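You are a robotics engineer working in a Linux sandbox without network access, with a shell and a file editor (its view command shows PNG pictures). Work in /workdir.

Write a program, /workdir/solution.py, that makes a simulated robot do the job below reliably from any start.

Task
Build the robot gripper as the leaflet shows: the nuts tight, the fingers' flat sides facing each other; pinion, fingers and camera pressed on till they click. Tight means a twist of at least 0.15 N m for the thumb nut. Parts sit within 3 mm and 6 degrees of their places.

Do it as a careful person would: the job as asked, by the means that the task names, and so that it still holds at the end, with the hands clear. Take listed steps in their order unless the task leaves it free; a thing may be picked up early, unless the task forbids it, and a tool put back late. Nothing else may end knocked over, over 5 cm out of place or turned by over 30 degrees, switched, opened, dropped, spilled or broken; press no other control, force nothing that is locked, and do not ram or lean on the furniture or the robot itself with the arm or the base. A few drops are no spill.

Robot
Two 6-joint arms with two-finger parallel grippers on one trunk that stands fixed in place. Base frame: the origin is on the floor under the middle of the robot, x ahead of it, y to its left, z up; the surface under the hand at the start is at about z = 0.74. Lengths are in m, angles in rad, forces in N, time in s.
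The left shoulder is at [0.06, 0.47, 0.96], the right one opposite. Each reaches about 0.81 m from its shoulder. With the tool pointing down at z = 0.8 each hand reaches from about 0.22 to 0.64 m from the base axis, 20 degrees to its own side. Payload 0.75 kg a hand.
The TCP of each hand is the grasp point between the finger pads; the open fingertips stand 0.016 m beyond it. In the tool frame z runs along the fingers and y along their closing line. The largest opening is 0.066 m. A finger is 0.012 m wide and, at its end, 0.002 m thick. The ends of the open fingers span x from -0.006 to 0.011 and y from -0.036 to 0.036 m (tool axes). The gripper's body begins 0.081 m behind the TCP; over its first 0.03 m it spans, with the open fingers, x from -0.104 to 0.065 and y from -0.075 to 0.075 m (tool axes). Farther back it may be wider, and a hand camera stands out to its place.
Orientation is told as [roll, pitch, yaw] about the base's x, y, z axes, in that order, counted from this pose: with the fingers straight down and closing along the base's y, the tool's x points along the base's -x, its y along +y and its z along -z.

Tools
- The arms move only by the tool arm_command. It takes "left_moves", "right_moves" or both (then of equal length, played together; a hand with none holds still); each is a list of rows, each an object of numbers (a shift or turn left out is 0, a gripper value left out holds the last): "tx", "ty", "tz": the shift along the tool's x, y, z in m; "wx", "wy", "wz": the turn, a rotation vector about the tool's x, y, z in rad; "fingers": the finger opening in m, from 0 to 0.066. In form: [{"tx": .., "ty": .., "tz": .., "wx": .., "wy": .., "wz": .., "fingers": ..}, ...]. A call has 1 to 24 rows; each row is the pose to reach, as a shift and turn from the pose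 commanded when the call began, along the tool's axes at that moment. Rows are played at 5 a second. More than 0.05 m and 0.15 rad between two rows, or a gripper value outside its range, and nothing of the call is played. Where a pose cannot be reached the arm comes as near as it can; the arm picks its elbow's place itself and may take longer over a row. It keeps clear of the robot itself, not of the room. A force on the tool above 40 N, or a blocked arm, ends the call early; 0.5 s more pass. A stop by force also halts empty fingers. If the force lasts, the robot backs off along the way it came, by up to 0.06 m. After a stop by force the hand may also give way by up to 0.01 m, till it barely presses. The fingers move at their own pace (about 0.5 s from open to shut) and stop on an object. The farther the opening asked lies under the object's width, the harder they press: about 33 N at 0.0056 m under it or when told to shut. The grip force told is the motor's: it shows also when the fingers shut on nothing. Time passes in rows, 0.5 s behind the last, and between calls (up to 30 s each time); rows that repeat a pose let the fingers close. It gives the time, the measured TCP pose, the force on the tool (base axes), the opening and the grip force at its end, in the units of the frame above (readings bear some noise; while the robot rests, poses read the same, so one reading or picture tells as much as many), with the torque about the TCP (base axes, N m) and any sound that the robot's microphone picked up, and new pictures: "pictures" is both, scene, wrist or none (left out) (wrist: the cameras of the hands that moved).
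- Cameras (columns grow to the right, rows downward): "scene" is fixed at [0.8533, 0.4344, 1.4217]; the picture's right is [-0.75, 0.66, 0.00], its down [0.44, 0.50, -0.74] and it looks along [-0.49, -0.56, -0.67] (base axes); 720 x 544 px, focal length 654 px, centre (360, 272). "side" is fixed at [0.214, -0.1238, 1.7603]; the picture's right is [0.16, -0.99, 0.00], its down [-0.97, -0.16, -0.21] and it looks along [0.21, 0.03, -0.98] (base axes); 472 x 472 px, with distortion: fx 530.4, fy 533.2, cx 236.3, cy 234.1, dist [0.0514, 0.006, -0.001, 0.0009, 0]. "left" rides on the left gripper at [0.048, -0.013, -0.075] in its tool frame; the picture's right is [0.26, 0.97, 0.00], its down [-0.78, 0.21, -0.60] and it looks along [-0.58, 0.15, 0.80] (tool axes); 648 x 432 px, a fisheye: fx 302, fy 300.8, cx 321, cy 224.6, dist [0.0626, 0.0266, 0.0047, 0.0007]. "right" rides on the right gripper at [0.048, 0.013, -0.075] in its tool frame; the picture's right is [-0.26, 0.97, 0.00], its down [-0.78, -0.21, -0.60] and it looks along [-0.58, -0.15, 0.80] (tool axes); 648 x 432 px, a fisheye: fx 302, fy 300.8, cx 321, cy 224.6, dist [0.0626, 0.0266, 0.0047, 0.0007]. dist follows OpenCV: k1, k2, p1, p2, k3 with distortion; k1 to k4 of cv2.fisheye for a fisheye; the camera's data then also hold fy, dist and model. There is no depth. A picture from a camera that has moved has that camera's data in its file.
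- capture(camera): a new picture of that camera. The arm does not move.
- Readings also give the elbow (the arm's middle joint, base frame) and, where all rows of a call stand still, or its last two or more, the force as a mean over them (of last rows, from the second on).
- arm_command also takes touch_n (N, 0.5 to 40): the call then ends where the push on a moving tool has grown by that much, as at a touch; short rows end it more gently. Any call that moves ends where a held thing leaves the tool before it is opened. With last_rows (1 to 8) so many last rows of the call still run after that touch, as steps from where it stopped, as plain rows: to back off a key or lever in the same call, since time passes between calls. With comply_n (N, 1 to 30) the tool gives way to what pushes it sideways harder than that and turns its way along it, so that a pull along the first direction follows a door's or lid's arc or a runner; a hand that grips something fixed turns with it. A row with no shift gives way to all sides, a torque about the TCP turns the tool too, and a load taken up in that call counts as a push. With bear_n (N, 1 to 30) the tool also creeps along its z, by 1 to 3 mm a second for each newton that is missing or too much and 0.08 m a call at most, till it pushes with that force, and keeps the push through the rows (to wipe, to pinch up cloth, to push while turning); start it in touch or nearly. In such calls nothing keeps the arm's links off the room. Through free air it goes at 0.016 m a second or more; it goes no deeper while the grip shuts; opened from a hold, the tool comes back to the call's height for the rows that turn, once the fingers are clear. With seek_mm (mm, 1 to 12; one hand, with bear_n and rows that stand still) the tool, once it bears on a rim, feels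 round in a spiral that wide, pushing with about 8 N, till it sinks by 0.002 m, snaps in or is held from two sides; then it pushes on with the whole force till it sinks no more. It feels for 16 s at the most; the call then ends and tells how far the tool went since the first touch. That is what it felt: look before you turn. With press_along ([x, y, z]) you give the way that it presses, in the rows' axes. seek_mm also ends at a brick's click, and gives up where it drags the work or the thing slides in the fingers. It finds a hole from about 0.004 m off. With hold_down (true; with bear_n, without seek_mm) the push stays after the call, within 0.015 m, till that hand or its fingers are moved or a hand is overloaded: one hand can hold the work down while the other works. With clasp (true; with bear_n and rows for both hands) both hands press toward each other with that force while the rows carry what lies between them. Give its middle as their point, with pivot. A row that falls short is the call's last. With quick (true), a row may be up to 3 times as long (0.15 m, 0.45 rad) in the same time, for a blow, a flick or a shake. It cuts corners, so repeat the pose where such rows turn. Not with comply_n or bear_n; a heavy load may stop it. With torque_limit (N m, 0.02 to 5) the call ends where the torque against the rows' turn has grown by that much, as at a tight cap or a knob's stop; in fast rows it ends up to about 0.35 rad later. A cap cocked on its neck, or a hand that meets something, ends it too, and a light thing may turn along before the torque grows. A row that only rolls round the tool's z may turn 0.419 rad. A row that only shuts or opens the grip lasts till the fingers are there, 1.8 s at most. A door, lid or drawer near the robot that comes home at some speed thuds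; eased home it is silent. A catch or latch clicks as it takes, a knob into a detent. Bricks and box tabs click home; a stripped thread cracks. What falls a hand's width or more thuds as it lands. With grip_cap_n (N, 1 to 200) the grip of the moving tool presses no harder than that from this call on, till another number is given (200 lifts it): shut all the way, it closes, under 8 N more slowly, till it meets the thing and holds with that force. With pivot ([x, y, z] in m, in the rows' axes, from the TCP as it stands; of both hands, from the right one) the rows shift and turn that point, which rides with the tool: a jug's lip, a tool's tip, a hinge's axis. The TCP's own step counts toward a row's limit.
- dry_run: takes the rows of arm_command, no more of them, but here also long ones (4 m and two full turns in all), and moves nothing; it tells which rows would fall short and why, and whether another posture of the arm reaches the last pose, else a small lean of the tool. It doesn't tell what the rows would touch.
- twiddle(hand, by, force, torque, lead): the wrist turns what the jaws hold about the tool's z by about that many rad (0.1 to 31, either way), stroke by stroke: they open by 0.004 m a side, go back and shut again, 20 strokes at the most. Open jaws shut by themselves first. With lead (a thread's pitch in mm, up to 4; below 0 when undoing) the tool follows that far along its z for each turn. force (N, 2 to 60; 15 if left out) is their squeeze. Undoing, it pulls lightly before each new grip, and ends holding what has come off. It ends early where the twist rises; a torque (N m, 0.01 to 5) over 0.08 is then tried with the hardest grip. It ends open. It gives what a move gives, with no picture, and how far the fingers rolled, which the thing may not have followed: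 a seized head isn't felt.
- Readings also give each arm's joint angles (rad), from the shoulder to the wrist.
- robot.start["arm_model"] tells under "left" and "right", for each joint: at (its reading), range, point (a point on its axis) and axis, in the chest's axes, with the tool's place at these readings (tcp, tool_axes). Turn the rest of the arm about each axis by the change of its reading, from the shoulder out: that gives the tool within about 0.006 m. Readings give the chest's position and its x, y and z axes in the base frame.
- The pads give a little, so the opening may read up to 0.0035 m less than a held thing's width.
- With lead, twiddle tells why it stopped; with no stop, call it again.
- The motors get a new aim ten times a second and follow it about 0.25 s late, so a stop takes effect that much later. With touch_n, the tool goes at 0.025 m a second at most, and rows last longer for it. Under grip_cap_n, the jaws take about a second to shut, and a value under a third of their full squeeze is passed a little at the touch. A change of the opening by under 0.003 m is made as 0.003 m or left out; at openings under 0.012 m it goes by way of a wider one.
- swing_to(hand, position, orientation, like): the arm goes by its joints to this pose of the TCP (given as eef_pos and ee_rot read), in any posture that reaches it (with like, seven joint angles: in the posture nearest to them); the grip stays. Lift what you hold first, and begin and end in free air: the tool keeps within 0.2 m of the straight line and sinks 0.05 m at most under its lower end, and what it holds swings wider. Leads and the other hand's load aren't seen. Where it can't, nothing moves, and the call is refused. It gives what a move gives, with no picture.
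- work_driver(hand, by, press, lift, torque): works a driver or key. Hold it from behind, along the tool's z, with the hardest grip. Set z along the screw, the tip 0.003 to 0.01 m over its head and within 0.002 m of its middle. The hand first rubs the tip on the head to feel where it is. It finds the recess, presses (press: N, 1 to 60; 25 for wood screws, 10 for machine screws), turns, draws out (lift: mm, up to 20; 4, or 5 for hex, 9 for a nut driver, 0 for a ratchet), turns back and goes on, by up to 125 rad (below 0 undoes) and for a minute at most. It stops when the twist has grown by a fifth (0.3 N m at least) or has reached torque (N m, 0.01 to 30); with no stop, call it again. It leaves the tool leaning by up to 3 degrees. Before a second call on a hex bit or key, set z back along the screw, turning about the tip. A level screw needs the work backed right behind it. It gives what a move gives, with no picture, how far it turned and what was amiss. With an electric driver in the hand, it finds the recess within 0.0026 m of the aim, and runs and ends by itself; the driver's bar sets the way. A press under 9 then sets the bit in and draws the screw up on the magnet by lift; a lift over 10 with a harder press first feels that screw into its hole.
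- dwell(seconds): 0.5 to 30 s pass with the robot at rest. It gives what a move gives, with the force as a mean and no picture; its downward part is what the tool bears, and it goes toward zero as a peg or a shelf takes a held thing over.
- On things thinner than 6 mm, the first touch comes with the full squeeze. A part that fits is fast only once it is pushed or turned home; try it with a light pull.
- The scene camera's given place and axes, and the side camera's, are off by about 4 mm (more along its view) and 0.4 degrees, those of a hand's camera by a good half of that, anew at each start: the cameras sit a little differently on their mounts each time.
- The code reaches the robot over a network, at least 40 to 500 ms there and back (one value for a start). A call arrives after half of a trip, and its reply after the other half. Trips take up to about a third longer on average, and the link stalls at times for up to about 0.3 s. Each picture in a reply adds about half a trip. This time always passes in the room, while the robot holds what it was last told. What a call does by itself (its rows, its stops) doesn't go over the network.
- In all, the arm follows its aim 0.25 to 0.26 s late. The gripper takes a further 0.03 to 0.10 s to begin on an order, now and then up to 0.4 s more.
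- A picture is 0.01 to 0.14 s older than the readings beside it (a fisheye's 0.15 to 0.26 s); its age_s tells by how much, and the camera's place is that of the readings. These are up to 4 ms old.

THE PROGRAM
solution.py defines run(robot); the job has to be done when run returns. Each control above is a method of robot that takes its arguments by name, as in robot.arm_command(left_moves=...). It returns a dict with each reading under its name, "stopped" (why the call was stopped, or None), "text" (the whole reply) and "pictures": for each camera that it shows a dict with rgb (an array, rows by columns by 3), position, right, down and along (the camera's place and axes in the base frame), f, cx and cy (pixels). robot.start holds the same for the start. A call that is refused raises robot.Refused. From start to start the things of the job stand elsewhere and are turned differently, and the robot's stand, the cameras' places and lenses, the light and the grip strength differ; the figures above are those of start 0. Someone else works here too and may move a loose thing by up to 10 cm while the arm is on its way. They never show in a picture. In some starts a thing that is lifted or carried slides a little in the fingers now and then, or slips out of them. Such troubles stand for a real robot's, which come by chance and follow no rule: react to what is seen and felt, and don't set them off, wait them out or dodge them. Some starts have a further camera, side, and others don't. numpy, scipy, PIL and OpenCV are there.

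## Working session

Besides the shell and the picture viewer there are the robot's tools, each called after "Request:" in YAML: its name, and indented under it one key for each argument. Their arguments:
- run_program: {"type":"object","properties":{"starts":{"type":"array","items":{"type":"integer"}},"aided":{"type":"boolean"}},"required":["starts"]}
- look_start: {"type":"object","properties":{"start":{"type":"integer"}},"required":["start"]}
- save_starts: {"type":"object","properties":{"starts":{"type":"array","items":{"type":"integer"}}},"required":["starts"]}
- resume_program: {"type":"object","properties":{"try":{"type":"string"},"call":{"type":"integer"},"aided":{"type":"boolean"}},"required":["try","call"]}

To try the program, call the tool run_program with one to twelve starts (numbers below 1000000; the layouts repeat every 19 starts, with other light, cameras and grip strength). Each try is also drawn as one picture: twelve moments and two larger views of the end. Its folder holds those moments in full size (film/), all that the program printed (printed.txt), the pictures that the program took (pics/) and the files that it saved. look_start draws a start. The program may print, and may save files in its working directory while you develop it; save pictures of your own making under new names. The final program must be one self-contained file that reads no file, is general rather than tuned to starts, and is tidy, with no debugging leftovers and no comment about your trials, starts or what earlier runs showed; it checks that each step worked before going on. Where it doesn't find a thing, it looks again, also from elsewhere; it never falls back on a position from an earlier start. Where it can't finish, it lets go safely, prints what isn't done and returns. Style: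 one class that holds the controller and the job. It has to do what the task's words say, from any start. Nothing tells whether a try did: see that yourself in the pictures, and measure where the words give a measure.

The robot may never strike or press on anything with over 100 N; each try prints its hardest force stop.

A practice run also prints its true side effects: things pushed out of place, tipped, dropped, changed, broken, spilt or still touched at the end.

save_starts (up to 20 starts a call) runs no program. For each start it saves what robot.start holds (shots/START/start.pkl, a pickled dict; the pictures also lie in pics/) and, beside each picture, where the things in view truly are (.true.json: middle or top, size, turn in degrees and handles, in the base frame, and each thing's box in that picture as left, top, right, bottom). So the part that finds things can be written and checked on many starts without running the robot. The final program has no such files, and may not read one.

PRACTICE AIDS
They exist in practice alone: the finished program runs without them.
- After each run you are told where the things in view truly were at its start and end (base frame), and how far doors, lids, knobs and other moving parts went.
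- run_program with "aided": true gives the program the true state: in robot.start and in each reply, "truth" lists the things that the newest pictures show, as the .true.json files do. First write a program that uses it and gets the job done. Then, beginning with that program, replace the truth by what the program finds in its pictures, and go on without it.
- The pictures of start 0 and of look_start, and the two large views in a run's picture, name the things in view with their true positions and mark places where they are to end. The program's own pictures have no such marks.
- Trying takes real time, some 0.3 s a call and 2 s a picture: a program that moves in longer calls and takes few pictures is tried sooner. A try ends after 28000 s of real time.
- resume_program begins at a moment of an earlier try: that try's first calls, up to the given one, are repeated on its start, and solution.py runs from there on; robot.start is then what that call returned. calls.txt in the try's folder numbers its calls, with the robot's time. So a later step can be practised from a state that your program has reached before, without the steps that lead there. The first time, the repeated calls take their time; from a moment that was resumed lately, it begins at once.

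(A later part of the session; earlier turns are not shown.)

```bash
cd /workdir; cat src/f_find.py src/g_plan.py
```

```text
from e_core import *


class Finder(Core):

    # ------------------------------------------------------------ finding the loose parts

    def known_things(self, without=None):
        return self.obstacles(without) + [(self.fixtures[2], self.base)]

    def blots(self, view, colour, masks):
        """Blots of a colour that are not on these things: a point behind each one's middle, its radius and its area."""
        mask = likeness(view.image[::2, ::2] * view.gain, colour) > 0.2
        cells = np.argwhere(mask)
        eye, ways = view.camera[:3, 3], rays(view.lens, cells[:, ::-1] * 2.0) @ view.camera[:3, :3].T
        lengths = (self.base[2, 3] - eye[2]) / np.minimum(ways[:, 2], -0.05)
        ground = eye + ways * lengths[:, None]
        local = move(inverse(self.base), ground)[:, :2]
        keep = (lengths < 0.45) & ((local > WORK_LOW) & (local < WORK_HIGH + (0.01, 0))).all(1)
        keep &= in_picture(view, move(inverse(view.camera), ground))[1]
        for shape, M in [(shape, view.camera @ N) for shape, N, _ in view.covers] + masks:
            back = inverse(M)
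            keep[keep] = ~blocked(shape, move(back, eye), move(back, ground[keep]), -1.5 * MM)
        mask[tuple(cells[~keep].T)] = False
        count, labels = cv2.connectedComponents(cv2.morphologyEx(mask.astype(np.uint8), cv2.MORPH_OPEN, np.ones((2, 2))))
        found = []
        for label in range(1, count):
            own = labels[tuple(cells.T)] == label
            if own.any():
                way, length = unit(ways[own].max(0) + ways[own].min(0)), lengths[own].mean()
                found.append(Rec(view=view, point=eye + way * length, area=own.sum() * (2 * length / view.lens.f[0]) ** 2,
                                 radius=np.linalg.norm(ways[own] - way, axis=1).max() * length, cost=length / -way[2]))
        return found

    def ground_under(self, kind, points):
        """Under each of some points, the height of what a loose part could rest on."""
        floor, eye = self.floor_under(points), points.mean(0) + 5 * UP
        if kind.name == 'keeper':
            floor = floor + RAIL_TOP * (np.abs(move(inverse(self.base), points) - self.fixtures[0].middle)[:, :2] < 0.044).all(1)
        fixed = [(shape, self.base) for shape in (self.base_red, *self.fixtures[:2])]
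        fixed += [(part.kind.shape, part.pose) for part in self.parts if part.step]
        share = entries(fixed, eye, np.c_[points[:, :2], floor] - eye).min(0)
        return eye[2] + (floor - eye[2]) * np.minimum(share, 1)

    def on_ray(self, kind, turns, eye, point):
        """For each of some rotations, the pose of a part that rests on the ground with its middle on a ray."""
        shape, way, poses = kind.shape, (point - eye) / (point - eye)[2], []
        levels = self.base[2, 3] + np.arange(0.1, -0.012, -0.002)
        ground = self.ground_under(kind, eye + way * (levels - eye[2])[:, None])
        for R in turns:
            height = (R @ shape.middle)[2] - (shape.corners @ R[2]).min()
            floor = ground[np.argmax(np.r_[(levels - height)[:-1] <= ground[:-1], True])]
            poses.append(laid(shape, R, (eye + way * (floor + height - eye[2]))[:2], floor))
        return poses

    def lies_level(self, kind, M):
        """Whether nothing under a part is higher than the ground round its centre, so that it cannot be leaning."""
        around = np.array([X, -X, Y, -Y]) * 0.004
        rim = self.ground_under(kind, (move(M, kind.shape.points[::4])[:, None] + around).reshape(-1, 3))
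        return self.ground_under(kind, move(M, kind.centre) + 1.5 * around).min() > rim.max() - 2 * MM

    def masks_for(self, kind, M, others):
        """Of some things, those to be left out of a part's picture; if it lies high up, only those of its colour."""
        low = move(M, kind.shape.corners)[:, 2].min() < self.base[2, 3] + 0.004
        return [(shape, N) for shape, N in others if low or kind.colour in shape.colours]

    def rate(self, view, kind, found, others):
        """How surely a fit shows the part: by the blot that it fills and by the edges that it explains."""
        seen = contrast(view, view.camera, kind.shape, found.pose, kind.colour, self.masks_for(kind, found.pose, others))
        edges = 0.4 + (found.support - 0.4) * found.count / kind.edge_count
        upright = (kind.alike[:, :3, 2] @ found.pose[2, :3]).max() > 0.95
        return (0.3 * seen.inside - 0.3 * seen.outside + 0.6 * edges) * min(1, 0.3 + seen.seen) + 0.03 * upright

    def identify(self, view, kind, point, slack, ups, others, most=6):
        """The poses, best first, in which a part may lie near a point with one of these directions up."""
        shape, eye, size = kind.shape, view.camera[:3, 3], 40 if kind.shape.radius < 0.03 else 56
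        poses = self.on_ray(kind, postures(kind, ups, 12 * int(1.5 + shape.radius / 0.018)), eye, point)
        half = 1.25 * shape.radius
        patch = make_patch(view, view.camera, move(poses[0], shape.middle), half + slack, int(size * (1 + slack / half)),
                           self.masks_for(kind, poses[0], others))
        matches, tried = match_outlines(patch, kind.colour, shape, poses, size), []
        upright = [match for match in matches if match[1][2, 2] > 0.95]
        reverse = [match for match in upright if match[1][:2, 0] @ upright[0][1][:2, 0] < -0.5]
        for _, M, way in upright[:1] + reverse[:1] + matches:
            rivals = [other for other, _ in tried if np.abs(other[2, :3] - M[2, :3]).max() < 0.01]
            if len(tried) < most and len(rivals) < 2 and all(unlike(kind, M, other) > 0.5 for other, _ in tried):
                tried.append((M, way))
        found = []
        for M, way in tried:
            M, = self.on_ray(kind, [M[:3, :3]], eye, move(M, shape.middle) + way)
            level = ups is kind.rests and self.lies_level(kind, M)
            found.append(self.refit(view, kind, M, LEVEL_SPREAD if level else LEANING_SPREAD, others))
        return sorted(found, key=lambda item: -item.score)

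    def refit(self, view, kind, M, spread, others):
        wide = 3.0 + 0.002 * view.lens.f[0] / np.linalg.norm(M[:3, 3] - view.camera[:3, 3])
        found = fit([(kind.shape, np.eye(4))], M, [(view, view.camera)], spread, (wide, 4, 3, 3, 2, 1.5, 1, 1), kind.colour, others)
        return Rec(kind=kind, pose=found.pose, score=self.rate(view, kind, found, others), support=found.support,
                   eye=view.camera[:3, 3], step=None, failures=0, shunned=[])

    def take_stock(self, views):
        """Add the loose parts that these views show and that are not known yet: first beside known things, then on them."""
        for on_things, kind in itertools.product((False, True), sorted(self.kit.values(), key=lambda kind: -kind.shape.radius)):
            if not self.lacking(kind):
                continue
            sides = np.sort(kind.shape.high - kind.shape.low)
            usual, doubtful = 0.8 * sides[2] * np.mean(sides[:2]), []
            masks = [(shape, M) for shape, M in self.known_things() if not on_things or kind.colour in shape.colours]
            blots = [blot for view in views for blot in self.blots(view, kind.colour, masks) if 0.2 < blot.area / usual < 4]
            for blot in sorted(blots, key=lambda blot: blot.cost + 0.2 * abs(np.log(blot.area / usual)))[:8 + 4 * kind.count]:
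                known = self.known_things()
                explained = any(blocked(shape, move(inverse(M), blot.view.camera[:3, 3]), move(inverse(M), blot.point[None]))[0]
                                for shape, M in known if shape is kind.shape)
                if self.lacking(kind) and not explained:
                    slack = max(0.008, blot.radius - 0.5 * kind.shape.radius)
                    part = self.identify(blot.view, kind, blot.point, slack, kind.rests, known, 4)[0]
                    self.note('blot', blot, part)
                    if part.score > 0.82:
                        self.admit(part)
                    elif part.score > (0.3 if on_things else 0.5):
                        doubtful.append(part)
            for part in sorted(doubtful, key=lambda part: self.doubt(part) - part.score):
                if on_things or not self.doubt(part):
                    self.admit(part)

    def doubt(self, part):
        """How often a close look found no such part at this place."""
        middle = move(part.pose, part.kind.shape.middle)
        return sum(kind is part.kind and np.linalg.norm(middle - point) < 0.02 for kind, point in self.decoys)

    def lacking(self, kind):
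        return kind.count - sum(part.kind is kind for part in self.parts)

    def admit(self, part):
        """Take a part on the list, unless all of its kind are there or something else fills its place."""
        shape = part.kind.shape
        before_leaflet = move(inverse(self.base) @ part.pose, shape.middle)[0] < LEAFLET_FOOT - 0.002
        if self.lacking(part.kind) and before_leaflet and all(
                distance_between(shape, part.pose, other, M) > -4 * MM
                and np.linalg.norm(move(part.pose, shape.middle) - move(M, other.middle)) > 0.012
                for other, M in self.obstacles() if other is not self.fixtures[0]):
            self.parts.append(part)

    def survey_poses(self, low, high):
        """Few tool poses, each with its arm, from which the hand cameras see all of a rectangle on the table."""
        xs, ys = (np.linspace(a + 0.02, b - 0.02, int((b - a) / 0.025)) for a, b in zip(low, high))
        cells = move(self.base, np.stack([*np.meshgrid(xs, ys), np.zeros((len(ys), len(xs)))], -1).reshape(-1, 3))
        round_ = np.array([(0.025, 0, 0), (-0.025, 0, 0), (0, 0.025, 0), (0, -0.025, 0), (0, 0, 0.03)])
        options = []
        for arm in self.arms:
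            for target in cells[self.rng.permutation(len(cells))[:40]]:
                for cost, tool in self.viewpoints(arm, target, 0.26, (-0.3, 0, 1), (-0.35, 0, 0.35))[:24:4]:
                    if cost < 1 and tool[1, 3] * arm.side > -0.12 and self.clearance(arm, tool, WIDEST, []) > 0.019:
                        seen = Rec(image=np.empty((*arm.picture_size, 0)), lens=arm.lens)
                        points = move(inverse(tool @ arm.mount), cells[:, None] + round_)
                        free = in_picture(seen, points)[1].all(1)
                        ways = cells - (tool @ arm.mount)[:3, 3]
                        free &= (np.linalg.norm(ways, axis=1) < 0.36) & (unit(ways)[:, 2] < -0.65)
                        for N in jaw_poses(WIDEST):
                            back = inverse(N) @ arm.mount
                            free[free] = ~blocked(JAW, back[:3, 3], move(back, points[free].reshape(-1, 3))).reshape(-1, 5).any(1)
                        options.append((free, cost, arm, tool))
        unseen, chosen = np.ones(len(cells), bool), []
        while options and len(chosen) < 12:
            free, _, arm, tool = max(options, key=lambda o: (o[0] & unseen).sum() * (1 - 0.3 * o[1]))
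            if (free & unseen).sum() < 3:
                break
            unseen &= ~free
            chosen.append((arm, tool))
        return sorted(chosen, key=lambda item: (item[0].parked, item[0].side, -abs(item[1][1, 3])))

    def survey(self):
        """Look over the whole work area and find the loose parts anew."""
        views = [self.look_from(arm, tool, fingers=WIDEST) for arm, tool in self.survey_poses(WORK_LOW, WORK_HIGH)]
        self.parts = [part for part in self.parts if part.step]
        self.note('survey', views)
        self.take_stock(views)

    def close_view(self, part, earlier):
        """Look at a part from near by, if possible from another side than in some earlier views."""
        shape, choices = part.kind.shape, []
        target = move(part.pose, shape.middle)
        for arm, distance in itertools.product(self.arms, (0.15, 0.18, 0.22)):
            for cost, M in self.viewpoints(arm, target, distance + 0.6 * shape.radius, (-0.42, 0, 1), (0, 0.25, 0.5))[:40]:
                way = unit(target - (M @ arm.mount)[:3, 3])
                novelty = min([np.linalg.norm(way - unit(target - view.camera[:3, 3])) for view in earlier], default=0)
                choices.append((cost + 5 * distance + 0.3 * arm.parked + 2 * (way[2] + 0.8) ** 2 - 2 * min(novelty, 0.8), arm, M))
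        for _, arm, M in sorted(choices, key=lambda choice: choice[0]):
            eye = (M @ arm.mount)[:3, 3]
            if self.is_roomy(arm, M) and not any(blocked(other, move(inverse(N), eye), move(inverse(N), target[None]), -0.005)[0]
                                                 for other, N in self.obstacles(part) if other is not self.fixtures[0]):
                return self.look_from(arm, M, fingers=WIDEST)
        raise Trouble(f'there is no view of the {part.kind.name}')

    def inspect(self, part):
        """Make sure of a loose part's pose by close views; tells whether the part is there."""
        kind, views, guesses, others = part.kind, [], [], self.obstacles(part)
        for _ in range(3):
            view, point = self.close_view(part, views), move(part.pose, kind.shape.middle)
            found = self.identify(view, kind, point, 0.01 + 0.3 * kind.shape.radius, kind.rests, others)
            if 0.3 < found[0].score < 0.85:
                point = move(found[0].pose, kind.shape.middle)
                found += self.identify(view, kind, point, 0.3 * kind.shape.radius, kind.leans, others)
                found.append(self.refit(view, kind, part.pose, LEANING_SPREAD, others))
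                found.sort(key=lambda guess: -guess.score)
            if found[0].score < 0.4 and not views:
                return False
            spread = (0.004, 0.004, 0.004, 0.06, 0.06, 0.06)
            guesses = [seen + [self.refit(view, kind, seen[0].pose, spread, others)] for seen in guesses[:3]]
            guesses += [[guess] + [self.refit(old, kind, guess.pose, spread, others) for old in views] for guess in found[:3]]
            views.append(view)
            guesses.sort(key=lambda seen: -sum(guess.score for guess in seen))
            scores = [np.mean([guess.score for guess in seen]) for seen in guesses]
            part.pose, part.score = self.merged(guesses[0]), scores[0]
            rival = max([score for score, seen in zip(scores, guesses) if unlike(kind, seen[0].pose, part.pose) > 0.5], default=0)
            self.note('inspect', view, part, rival)
            plain = part.pose[2, 2] > 0.95 and self.lies_level(kind, part.pose)
            if (plain or len(views) > 1) and part.score > 0.7 and part.score > rival + 0.04:
                break
        if part.score > 0.55 and kind.name == 'pad':
            self.find_open_end(part, views)
        return part.score > 0.55

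    def find_open_end(self, pad, views):
        """Turn a pad's pose end for end if its hole, a dark patch in one end face, is at the other end."""
        shape, evidence = pad.kind.shape, 0
        inner, rim = (np.stack([*np.meshgrid(np.linspace(-x, x, 7), ys), np.zeros((2, 7))], -1) * MM
                      for x, ys in ((4, (-0.8, 0.8)), (7, (-4.2, 4.2))))
        for k in range(6):
            if k >= len(views):
                if abs(evidence) > 0.4:
                    break
                views.append(self.close_view(pad, views))
            view = views[k]
            M = inverse(view.camera) @ self.refit(view, pad.kind, pad.pose, np.repeat([0.003, 0.05], 3), self.obstacles(pad)).pose
            facing = unit(inverse(M)[:3, 3] - shape.middle)[2]
            end = UP * (shape.high if facing > 0 else shape.low)
            a, b = (sample(view.image, project(view.lens, move(M, points + end))).mean() + 4 for points in (inner, rim))
            evidence += np.clip(np.log(a / b) / 0.09 + 1, -1.5, 1) * np.sign(facing) * max(0, abs(facing) - 0.15)
        self.note('open end', pad, evidence, len(views))
        if evidence < 0:
            pad.pose = pad.pose @ pad.kind.looks_alike[-1]

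    def merged(self, seen):
        """One pose from several sightings, each of them sure across its line of sight and less so along it."""
        kind, best = seen[0].kind, max(seen, key=lambda guess: guess.score)
        R, total, pull = best.pose[:3, :3], np.zeros((3, 3)), np.zeros(3)
        for guess in seen:
            middle = move(guess.pose, kind.shape.middle)
            way = unit(middle - guess.eye)
            weight = (np.eye(3) - 0.92 * np.outer(way, way)) * np.exp(10 * (guess.score - best.score))
            total, pull = total + weight, pull + weight @ middle
        ups = np.array([N[:3, :3] @ up for up in kind.rests for N in kind.alike])
        up = R @ ups[np.argmax(ups @ R[2])]
        if up[2] > 0.998 and not kind.round:
            R = turn_onto(up, UP) @ R
        M = pose(R, np.linalg.solve(total, pull) - R @ kind.shape.middle)
        gap = move(M, kind.shape.corners)[:, 2].min() - self.ground_under(kind, move(M, [kind.centre]))[0]
        way = unit(move(M, kind.shape.middle) - best.eye)
        return shift(-way * gap / way[2]) @ M if abs(gap) < 0.004 and self.lies_level(kind, M) else M
from f_find import *


class Planner(Finder):

    # ------------------------------------------------------------ choosing grips

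    def fits(self, kind, M, grip, width, things, gap):
        """Whether the hand has room to hold a part at M by a grip and to come and go, opened by a gap each side."""
        tool, opening = M @ grip, min(WIDEST, width + 2 * gap)
        return all(self.clearance(None, tool @ shift((0, 0, -back)), opening, things, False, kind.dip) > least
                   for back, least in ((0, 0.25 * gap), (0.02, 1.5 * MM)))

    def posture_costs(self, kind, M, chosen, rise):
        """For each arm, the costs of the chosen grips on a part at M, which also has to rise by some height."""
        tools = M @ grips_of(kind).poses[chosen]
        tilt = np.arccos(np.clip(-tools[:, 2, 2], -1, 1))
        costs = []
        for arm in self.arms:
            q, high = backward(arm.shoulder, tools), backward(arm.shoulder, shift((0, 0, rise)) @ tools)
            costs.append(np.maximum(strain(arm, q), strain(arm, high)) + 0.8 * tilt ** 2 + 3 * tools[:, 2, 1] ** 2)
        return np.array(costs)

    def clear_of_floor(self, kind, M, floor):
        """Which grips keep the hand above a floor."""
        grips = grips_of(kind)
        rows = (M @ grips.poses)[:, 2]
        jaws = (rows[:, :3] @ (JAW.corners * (1, 0, 1)).T - np.abs(rows[:, 1:2]) * (
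            JAW.corners[:, 1] + grips.widths[:, None] / 2 + 0.004)).min(1)
        return np.minimum(jaws - MM, (rows[:, :3] @ PALM.corners.T).min(1) - 0.006) + rows[:, 3] > floor - kind.dip

    def free_spots(self, part):
        """Roomy places on the mat where a part can be put down: for either arm and for both."""
        xs, ys = np.arange(MAT_LOW[0] + 0.02, MAT_HIGH[0] - 0.02, 0.01), np.arange(MAT_LOW[1] + 0.02, MAT_HIGH[1] - 0.01, 0.01)
        local = np.stack([*np.meshgrid(xs, ys), np.zeros((len(ys), len(xs)))], -1).reshape(-1, 3)
        spots, room = move(self.base, local), 0.02 + np.minimum(local[:, :2] - MAT_LOW, MAT_HIGH - local[:, :2]).min(1)
        for shape, M in self.obstacles(part) + [(self.fixtures[2], self.base)]:
            points = move(M, shape.points[::5])
            apart = np.linalg.norm(spots[:, None, :2] - points[:, :2], axis=-1)
            room = np.minimum(room, (apart + 0.02 * (shape is self.fixtures[2])).min(1))
        room = np.minimum(room - part.kind.shape.radius, 0.045)
        far = np.array([np.linalg.norm((spots - arm.shoulder)[:, :2], axis=1) for arm in self.arms])
        chosen = []
        for awkward in (*np.abs(far - 0.42), np.maximum(0, far.max(0) - 0.5), np.maximum(0, far.max(0) - 0.5)):
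            merit = room - 0.1 * awkward - sum(np.linalg.norm(spots - spot, axis=1) < 0.06 for spot in chosen)
            chosen.append(spots[np.argmax(merit)])
        return chosen

    def plan(self, part, goals, rise, at_once=True):
        """The next move toward one of some goal poses: arm, grip, and where to put the part, if need be on the mat."""
        kind, grips, things, verdicts = part.kind, grips_of(part.kind), self.obstacles(part), {}

        def node(M, floor, final=False):
            chosen = np.flatnonzero(self.clear_of_floor(kind, M, floor) & (grips.costs < (1 if final else np.inf)))
            costs = np.full((2, len(grips.costs)), np.inf, np.float32)
            costs[:, chosen] = self.posture_costs(kind, M, chosen, rise if final else 0.02)
            if final:
                costs[:, chosen] += self.seating_costs(kind, M, chosen)
            return Rec(pose=M, costs=costs, final=final)

        def roomy(place, g):
            key = (np.round(place.pose @ grips.poses[g], 4) + 0.0).tobytes()
            if key not in verdicts:
                verdicts[key] = self.fits(kind, place.pose, grips.poses[g], grips.widths[g], things, 0.001 if place.final else 0.004)
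            return verdicts[key]

        start = node(part.pose, self.base[2, 3] - MAT_THICKNESS)
        places = [node(M, self.base[2, 3], True) for M in goals]
        for place in [start] + places:
            for g in np.flatnonzero(np.isfinite(place.costs.min(0))):
                if not roomy(place, g):
                    place.costs[:, g] = np.inf
        for arm, g in part.shunned:
            start.costs[int(arm is self.arms[1])] += 0.7 * np.exp(-(np.abs(grips.poses - grips.poses[g]).max((1, 2)) / 0.3) ** 2)
        direct = min((start.costs + place.costs + grips.costs).min() for place in places)
        if direct > REGRIP or not at_once:
            for spot, R in itertools.product(self.free_spots(part), postures(kind, kind.stands, 12)):
                places.append(node(laid(kind.shape, R, spot[:2], self.base[2, 3]), self.base[2, 3]))
        costs, finals = np.array([place.costs for place in places]), np.array([place.final for place in places])
        for _ in range(300):
            to_go = np.where(finals, 0, np.inf).astype(np.float32)
            for _ in range(4):
                holding = (costs + to_go[:, None, None]).min(0) + grips.costs.astype(np.float32)
                to_go = np.where(finals, 0, (costs + holding).min((1, 2)) + REGRIP).astype(np.float32)
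            onward = costs + np.where(finals & (not at_once), np.inf, to_go).astype(np.float32)[:, None, None]
            total = start.costs + onward.min(0) + grips.costs
            if not np.isfinite(total.min()):
                break
            k, g = np.unravel_index(np.argmin(total), total.shape)
            i = np.argmin(onward[:, k, g])
            after = g if finals[i] else np.argmin((costs[i] + holding).min(0))
            crowded = [h for h in (g, after) if not roomy(places[i], h)]
            if not crowded:
                self.note('plan', total.min(), direct)
                return Rec(arm=self.arms[k], index=g, grip=grips.poses[g], width=grips.widths[g],
                           place=places[i].pose, final=finals[i])
            for h in crowded:
                costs[i][:, (np.abs(grips.poses - grips.poses[h]) < (0.14, 0.14, 0.14, 0.003)).all((1, 2))] = np.inf
        part.failures += 2
        raise Trouble(f'no grip takes the {kind.name} to its place')

    def seating_costs(self, kind, M, chosen):
        """What grips cost on top when a part is to be fitted with them: best is an upright hand on a bent arm."""
        tools = M @ grips_of(kind).poses[chosen]
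        slant = kind.upright * np.arccos(np.clip(-tools[:, 2, 2], -1, 1)) ** 2 + 20 * tools[:, 2, 1] ** 2
        return np.array([slant + 3 * strain(arm, backward(arm.shoulder, tools)) for arm in self.arms])
```

```bash
cd /workdir; cat src/h_hand.py src/i_fit.py
```

```text
from g_plan import *


class Handler(Planner):

    # ------------------------------------------------------------ taking and putting down

    def come_down(self, arm, tool):
        """Move in along the fingers to a pose, and once more with a correction if the hand ends too far off."""
        goal = tool
        for _ in range(3):
            near = goal @ shift((0, 0, -0.007))
            self.follow(arm, self.straight(arm, arm.tool, near, 0.012) + self.straight(arm, near, goal, 0.0025))
            error = move(arm.tool, PADS) - move(tool, PADS)
            self.note('down', arm, tool)
            if not 1.5 * MM < np.linalg.norm(error) < 6 * MM:
                break
            goal = shift(-0.8 * error) @ goal
        return np.linalg.norm(error) < 4 * MM

    def grasp(self, part, plan):
        """Check the part from just above, close on it, lift it and see how it sits in the fingers."""
        arm, kind, things = self.use(plan.arm), part.kind, self.obstacles(part)
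        gap = next((gap for gap in (0.012, 0.008) if self.fits(kind, part.pose, plan.grip, plan.width, things, gap)), 0.004)
        opening = min(WIDEST, plan.width + 2 * gap)
        view = self.look_from(arm, part.pose @ plan.grip @ shift((0, 0, -0.035)), fingers=opening)
        seen = self.refit(view, kind, part.pose, (0.003, 0.003, 0.001, 0.03, 0.03, 0.001 if kind.round else 0.08), things)
        self.note('hover', view, seen, part)
        part.shunned.append((arm, plan.index))
        if seen.score < 0.45:
            raise Trouble(f'the {kind.name} is not where it was seen')
        part.pose = seen.pose
        if not self.come_down(arm, part.pose @ plan.grip):
            raise Trouble(f'the hand met something beside the {kind.name}')
        self.work_fingers(arm, 0)
        self.note('shut', arm, part.pose @ plan.grip, plan)
        if not -0.0055 < arm.opening - plan.width < 0.003:
            self.work_fingers(arm, opening)
            raise Trouble(f'the fingers did not close on the {kind.name} as they should')
        hold = inverse(arm.tool) @ part.pose
        point = move(hold @ plan.grip, PADS)
        hold = nudged(hold, np.r_[0, -point[1], 0, turn_vector(turn_onto((hold @ plan.grip)[:3, 1], Y))], point)
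        arm.load = Rec(kind=kind, part=part, hold=hold, grip=plan.grip, width=plan.width, support=0.65)
        self.parts = [other for other in self.parts if other is not part]
        self.glide(arm, self.raised(arm, arm.tool, 0.035), rest=1, pictures='wrist')
        self.check_hold(arm, self.hand_view(arm))

    def check_hold(self, arm, view):
        """Measure how the part sits in the fingers; it may have slid or turned between them."""
        load, shape = arm.load, arm.load.kind.shape
        others = [(other, inverse(view.tool) @ M) for other, M in self.obstacles()]
        bodies, sights, spread = [(shape, np.eye(4))], [(view, arm.mount)], (0.002, 0.0003, 0.001, 0.01, 0.03, 0.01)
        found = fit(bodies, load.hold, sights, spread, (4, 3, 2, 1.5, 1, 1), None, others)
        if found.support < 0.8 * load.support:
            for x, z, a in itertools.product((0, -0.003, 0.003), (0, 0.003), (0, -0.12, 0.12, -0.3, 0.3)):
                guess = nudged(load.hold, np.array([x, 0, z, 0, a, 0]), PADS)
                other = fit(bodies, guess, sights, np.multiply(spread, 2), (7, 5, 3, 2, 1.5, 1, 1), None, others)
                if other.support > found.support + 0.03:
                    found = other
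        self.note('hold', view, arm, found)
        load.hold, load.support = found.pose, found.support
        if found.support < 0.25 or angle_of(load.hold @ load.grip) > 0.45:
            raise Trouble(f'the {load.kind.name} sits badly in the fingers')

    def put_down(self, arm, place):
        """Set the held part on the mat and leave it."""
        load = arm.load
        self.travel(arm, shift((0, 0, 0.015)) @ place @ inverse(load.hold), rest=1, pictures='wrist')
        if load.support > 0.25:
            self.check_hold(arm, self.hand_view(arm))
        self.glide(arm, shift((0, 0, -MM)) @ place @ inverse(load.hold), 0.003)
        self.let_go(arm, 0.004)

    def stow(self, arm):
        """Put the held part on a free spot of the mat, as nearly as it is held as it can rest."""
        load, kind, things, options = arm.load, arm.load.kind, self.obstacles(), []
        R = (arm.tool @ load.hold)[:3, :3]
        up = max((R @ N[:3, :3] @ up for up in kind.rests for N in kind.alike), key=lambda up: up[2])
        for spot, a, rise in itertools.product(self.free_spots(load.part), np.arange(24) * np.pi / 12, (0, 0.004, 0.012)):
            place = laid(kind.shape, rot_z(a) @ turn_onto(up, UP) @ R, spot[:2], self.base[2, 3] + rise)
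            tool = place @ inverse(load.hold)
            options.append((min(strain(arm, backward(arm.shoulder, tool)), 99) + 300 * rise, place, tool))
        options.sort(key=lambda option: option[0])
        load.support = 0
        self.put_down(arm, next((place for _, place, tool in options if self.clearance(
            arm, tool, min(WIDEST, arm.opening + 0.01), things, False) > 0), options[0][1]))

    def let_go(self, arm, gap):
        load, opening = arm.load, max(arm.opening, arm.load.width)
        load.part.pose, arm.load = arm.tool @ load.hold, None
        self.parts.append(load.part)
        self.work_fingers(arm, min(WIDEST, opening + 2 * gap))
        self.glide(arm, arm.tool @ shift((0, 0, -0.03)))

    def pick_part(self, step):
        """A loose part for a step, just seen from near by."""
        kind = self.kit[step.name]
        for surveys in range(4):
            loose = [part for part in self.parts if part.kind is kind and not part.step]
            if any(part.failures < 3 for part in loose) or loose and surveys:
                part = min(loose, key=lambda part: part.failures + np.linalg.norm((part.pose - self.base @ step.place)[:3, 3]))
                if self.inspect(part):
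                    return part
                self.decoys.append((kind, move(part.pose, kind.shape.middle)))
            self.survey()
        raise Trouble(f'no {kind.name} was found')

    def fetch(self, step):
        """Bring a part into a hand that can fit it; gives that arm and the part's goal in the base's axes."""
        part, kind = self.pick_part(step), self.kit[step.name]
        part.failures += 1
        for _ in range(6):
            plan = self.plan(part, shift(UP * kind.drop) @ self.base @ step.place @ kind.alike, step.depth + 0.01)
            self.note('move', part, plan)
            self.grasp(part, plan)
            if plan.final:
                return plan.arm, inverse(self.base) @ shift(-UP * kind.drop) @ plan.place
            self.put_down(plan.arm, plan.place)
            part.shunned = []
            if not self.inspect(part):
                break
        raise Trouble(f'the {kind.name} could not be brought to hand')
from h_hand import *


class Fitter(Handler):

    # ------------------------------------------------------------ watching the work

    def fitted(self, slider):
        return [(part.kind.shape, part.place) for part in self.parts if part.step and part.step.slider == slider]

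    def held(self, view, base):
        """What the hand of a view holds, with its pose in the base's axes."""
        load = view.arm.load
        return [(load.kind.shape, inverse(base) @ view.tool @ load.hold)] if load else []

    def sight_assembly(self, view, guess):
        """The pose of the base by a picture of it and of the parts that are fixed on it."""
        others = [(shape, guess @ N) for shape, N in self.held(view, guess) + self.fitted(-1) + self.fitted(1)]
        bodies, sights = [(self.base_shape, np.eye(4))] + self.fitted(0), [(view, view.camera)]
        found = fit(bodies, guess, sights, np.repeat([0.002, 0.01], 3), (5, 4, 3, 2, 1.5, 1, 1), None, others)
        if found.support < 0.45:
            for start in [self.base] + [shift(0.003 * way) @ guess for way in (X, -X, Y, -Y, UP)]:
                other = fit(bodies, start, sights, np.repeat([0.003, 0.03], 3), (7, 5, 3, 2, 1.5, 1, 1), None, others)
                found = max(found, other, key=lambda item: item.support)
        self.note('assembly', view, found, guess)
        return found.pose

    def sight_slider(self, view, base, slider, tries=(0,)):
        """How a rack, with what is on it, is displaced from its place; tries are further shifts to search at."""
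        group = [part for part in self.parts if part.step and part.step.slider == slider]
        others = [(self.base_shape, np.eye(4))] + self.fitted(0) + self.fitted(-slider) + self.held(view, base)
        bodies, sights = [(part.kind.shape, part.goal) for part in group], [(view, inverse(base) @ view.camera)]
        known, spread = group[0].place @ inverse(group[0].goal), (0.0004, 0.003, 0.0004, 0.004, 0.008, 0.01)
        found = max((fit(bodies, shift(Y * y) @ known, sights, spread, (4, 3, 2, 1.5, 1, 1), None, others) for y in tries),
                    key=lambda item: item.support - 5 * abs(item.pose[1, 3] - known[1, 3]))
        self.note('slider', view, base, slider, found, bodies)
        if found.support < 0.3:
            return known
        self.set_slider(slider, move(found.pose, group[0].goal[:3, 3])[1] - group[0].goal[1, 3])
        return found.pose

    def set_slider(self, slider, y):
        for part in self.parts:
            if part.step and part.step.slider == slider:
                part.place = shift(Y * y) @ part.goal
                part.pose = self.base @ part.place

    def observe(self, arm, job, tries=(0,)):
        """From the last picture: how far the held part is from its goal, in the base's axes."""
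        view = self.hand_view(arm)
        self.check_hold(arm, view)
        job.base = self.sight_assembly(view, job.base)
        if job.step.slider and self.fitted(job.step.slider):
            entry = job.place[:3, 3] + UP * job.step.depth
            job.goal = shift((move(self.sight_slider(view, job.base, job.step.slider, tries), entry) - entry) * (1, 1, 0)) @ job.place
        return self.misplacement(arm, job)

    def misplacement(self, arm, job):
        at = inverse(job.base) @ arm.tool @ arm.load.hold
        return np.r_[at[:3, 3] - job.goal[:3, 3], turn_vector(at[:3, :3] @ job.goal[:3, :3].T)]

    # ------------------------------------------------------------ fitting a part

    def joints_for(self, arm, job, offset):
        """The joint angles that put the held part at an offset from its goal, by what was learnt so far."""
        M = shift(offset) @ job.goal
        return backward(arm.shoulder, self.base @ nudged(M, job.bias, M[:3, 3]) @ inverse(arm.load.hold))

    def push(self, arm, force):
        """The lead of the joints that makes the hand press its part down with a force."""
        return -force * jacobian(arm.shoulder, arm.q, (arm.tool @ arm.load.hold)[:3, 3])[2] / STIFFNESS

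    def land(self, arm, job, aside, high, low, in_air=False):
        """Hop to one height over the goal and come down to another, each joint always from the same side; learn from it."""
        top, end = (self.joints_for(arm, job, np.r_[aside, height]) for height in (high, low))
        (sag, friction), level = leads(arm, end), np.array([1, 0, 0, 1, 0, 1])
        drag = friction * np.where(level, 1, np.sign(end - top))
        rise = backward(arm.shoulder, shift((0, 0, max(0, high - self.misplacement(arm, job)[2]))) @ arm.tool)
        aims = [rise + sag - drag * (1 - level)] * 2 + [top + sag - drag * (1 + level)]
        n = int((high - low) / 0.002) + 1
        aims += [top + (end - top) * k / n + sag + drag * (1 - 3 * level * max(0, 1 - k / 3)) for k in range(1, n + 1)]
        meant, hold = shift(np.r_[aside, low]) @ job.goal, arm.load.hold
        self.drive(arm, aims + aims[-1:], pictures='wrist')
        off = self.observe(arm, job)
        at = inverse(job.base) @ arm.tool @ hold
        error = np.r_[(at - meant)[:3, 3] * (1, 1, in_air), turn_vector(at[:3, :3] @ meant[:3, :3].T)]
        limit = np.repeat([0.008, 0.06], 3)
        job.bias = np.clip(job.bias - error * max(0.35, 0.8 / (1 + job.landings / 2)), -limit, limit)
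        job.landings += 1
        self.note('try', job, off, arm, aside)
        return off

    def approach(self, arm, job):
        """Bring the held part just over its goal."""
        depth, at_goal = job.step.depth, self.base @ job.goal @ inverse(arm.load.hold)
        self.travel(arm, shift((0, 0, depth + 0.015)) @ at_goal, rest=1, pictures='wrist')
        self.observe(arm, job, np.arange(-5, 6) * 0.002)
        if not np.isfinite(strain(arm, self.joints_for(arm, job, UP * depth))):
            raise Trouble(f'the {job.step.name} cannot reach its place as it is held')
        self.land(arm, job, (0, 0), depth + 0.013, depth + 0.005, True)

    def likely_spots(self, job):
        """Where to try next, beside where the goal is seen: the likeliest spot that the misses so far leave."""
        steps = np.linspace(-2.5, 2.5, 21) * MM
        grid = np.stack(np.meshgrid(steps, steps), -1)
        chance = np.exp(-0.5 * (grid ** 2).sum(-1) / (0.7 * MM) ** 2)
        while True:
            for miss in job.misses:
                chance *= 1 - 0.7 * np.exp(-0.5 * ((grid - miss) ** 2).sum(-1) / (0.45 * MM) ** 2)
            job.misses = []
            yield grid.reshape(-1, 2)[cv2.GaussianBlur(chance, (0, 0), 2).argmax()]

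    def engage(self, arm, job):
        """Set the part down on its place again and again till it goes in, and let it sink; gives the height left."""
        depth = job.step.depth
        for aside in itertools.islice(self.likely_spots(job), 30):
            off = self.land(arm, job, aside, depth + 0.007, depth - 0.005)
            if off[2] < depth - 0.0022:
                left = self.sink(arm, job, off[2])
                if left < off[2] - 0.003 or left < job.kind.drop + 0.003:
                    return left
            job.misses.append(off[:2])
        raise Trouble(f'the {job.step.name} does not go on')

    def sink(self, arm, job, height):
        """Lower a part that has gone in till it meets something; gives the height left."""
        start, whole = arm.tool, height - job.kind.drop + (0 if job.kind.drop else 0.003)
        stages = max(1, int(np.ceil(whole / 0.007)))
        for k in range(stages):
            a, b = (shift(-UP * max(whole, 0) * i / stages) @ start for i in (k, k + 1))
            self.follow(arm, self.straight(arm, a, b, 0.002), rest=1)
            if arm.tool[2, 3] - b[2, 3] > 0.0045:
                break
        self.note('sink', job, arm, height - start[2, 3] + arm.tool[2, 3])
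        return height - start[2, 3] + arm.tool[2, 3]

    def press(self, arm, job):
        """Press the part home, harder stage by stage till it clicks if it is one that does."""
        start, lead = arm.tool, self.lag(arm) - leads(arm, arm.q)[0]
        for force in job.kind.forces:
            if job.kind.clicks and 'snap' in self.sounds:
                break
            q = backward(arm.shoulder, shift(UP * (arm.tool - start)[2, 3]) @ start)
            before, lead = lead, self.push(arm, force)
            stopped = self.send(arm, [q + leads(arm, q)[0] + before + (lead - before) * share for share in (0.4, 0.7, 1, 1)])
            self.note('press', job, arm, force, (arm.tool - start)[2, 3])
            if stopped:
                break
        self.relax(arm, pictures='wrist')
        off = self.observe(arm, job)
        self.note('home', job, off, arm)
        return 'snap' in self.sounds if job.kind.clicks else off[2] < job.kind.drop + 0.0035

    def line_up(self, arm, job):
        """Slide the held part, with its rack, along the track to its place."""
        for _ in range(4):
            y = (inverse(job.base) @ arm.tool @ arm.load.hold - job.place)[1, 3]
            self.set_slider(job.step.slider, y)
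            self.note('line', y)
            if abs(y) < 0.9 * MM:
                break
            self.glide(arm, shift(-y * job.base[:3, 1]) @ arm.tool, 0.0012, rest=1, pictures='wrist')
            self.set_slider(job.step.slider, y + (inverse(job.base) @ arm.tool @ arm.load.hold - job.place)[1, 3] - y)
            self.observe(arm, job)

    def fit_part(self, step):
        arm, goal = self.fetch(step)
        job = Rec(step=step, kind=arm.load.kind, base=self.base, place=goal, goal=goal, bias=np.zeros(6), landings=0, misses=[])
        self.note('fetched', step, arm, job)
        self.finish_part(arm, job)

    def finish_part(self, arm, job):
        step, self.sounds = job.step, ''
        if step.name == 'nut':
            return self.start_nut(arm, job)
        self.approach(arm, job)
        for _ in range(3):
            self.engage(arm, job)
            if self.press(arm, job):
                break
        else:
            raise Trouble(f'the {step.name} does not go home')
        if step.slider:
            self.line_up(arm, job)
        self.leave(arm, job)
        self.glide(arm, self.raised(arm, arm.tool, 0.02), fingers=WIDEST, rest=1, pictures='wrist')
        self.check_part(self.hand_view(arm), step.part, job.base)

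    def leave(self, arm, job):
        """Let go of a part that is on its place."""
        part, y = arm.load.part, (inverse(job.base) @ arm.tool @ arm.load.hold - job.place)[1, 3]
        part.step, job.step.part, part.goal = job.step, part, job.place
        part.place = shift(Y * y * abs(job.step.slider)) @ job.place
        gap = next((gap for gap in (0.005, 0.003) if self.clearance(
            arm, arm.tool, min(WIDEST, arm.load.width + 2 * gap), self.obstacles(), False) > MM), 0.002)
        try:
            self.let_go(arm, gap)
        finally:
            part.pose = self.base @ part.place

    def check_part(self, view, part, base):
        """How far a fitted part is from its place, by a picture."""
        base = self.sight_assembly(view, base)
        others = [(self.base_shape, np.eye(4))] + [(p.kind.shape, p.place) for p in self.parts if p.step and p is not part]
        found = fit([(part.kind.shape, np.eye(4))], part.place, [(view, inverse(base) @ view.camera)], np.repeat([0.002, 0.03], 3),
                    (5, 4, 3, 2, 1.5, 1, 1), None, others)
        self.note('placed', view, part, found, base)
        return found
```

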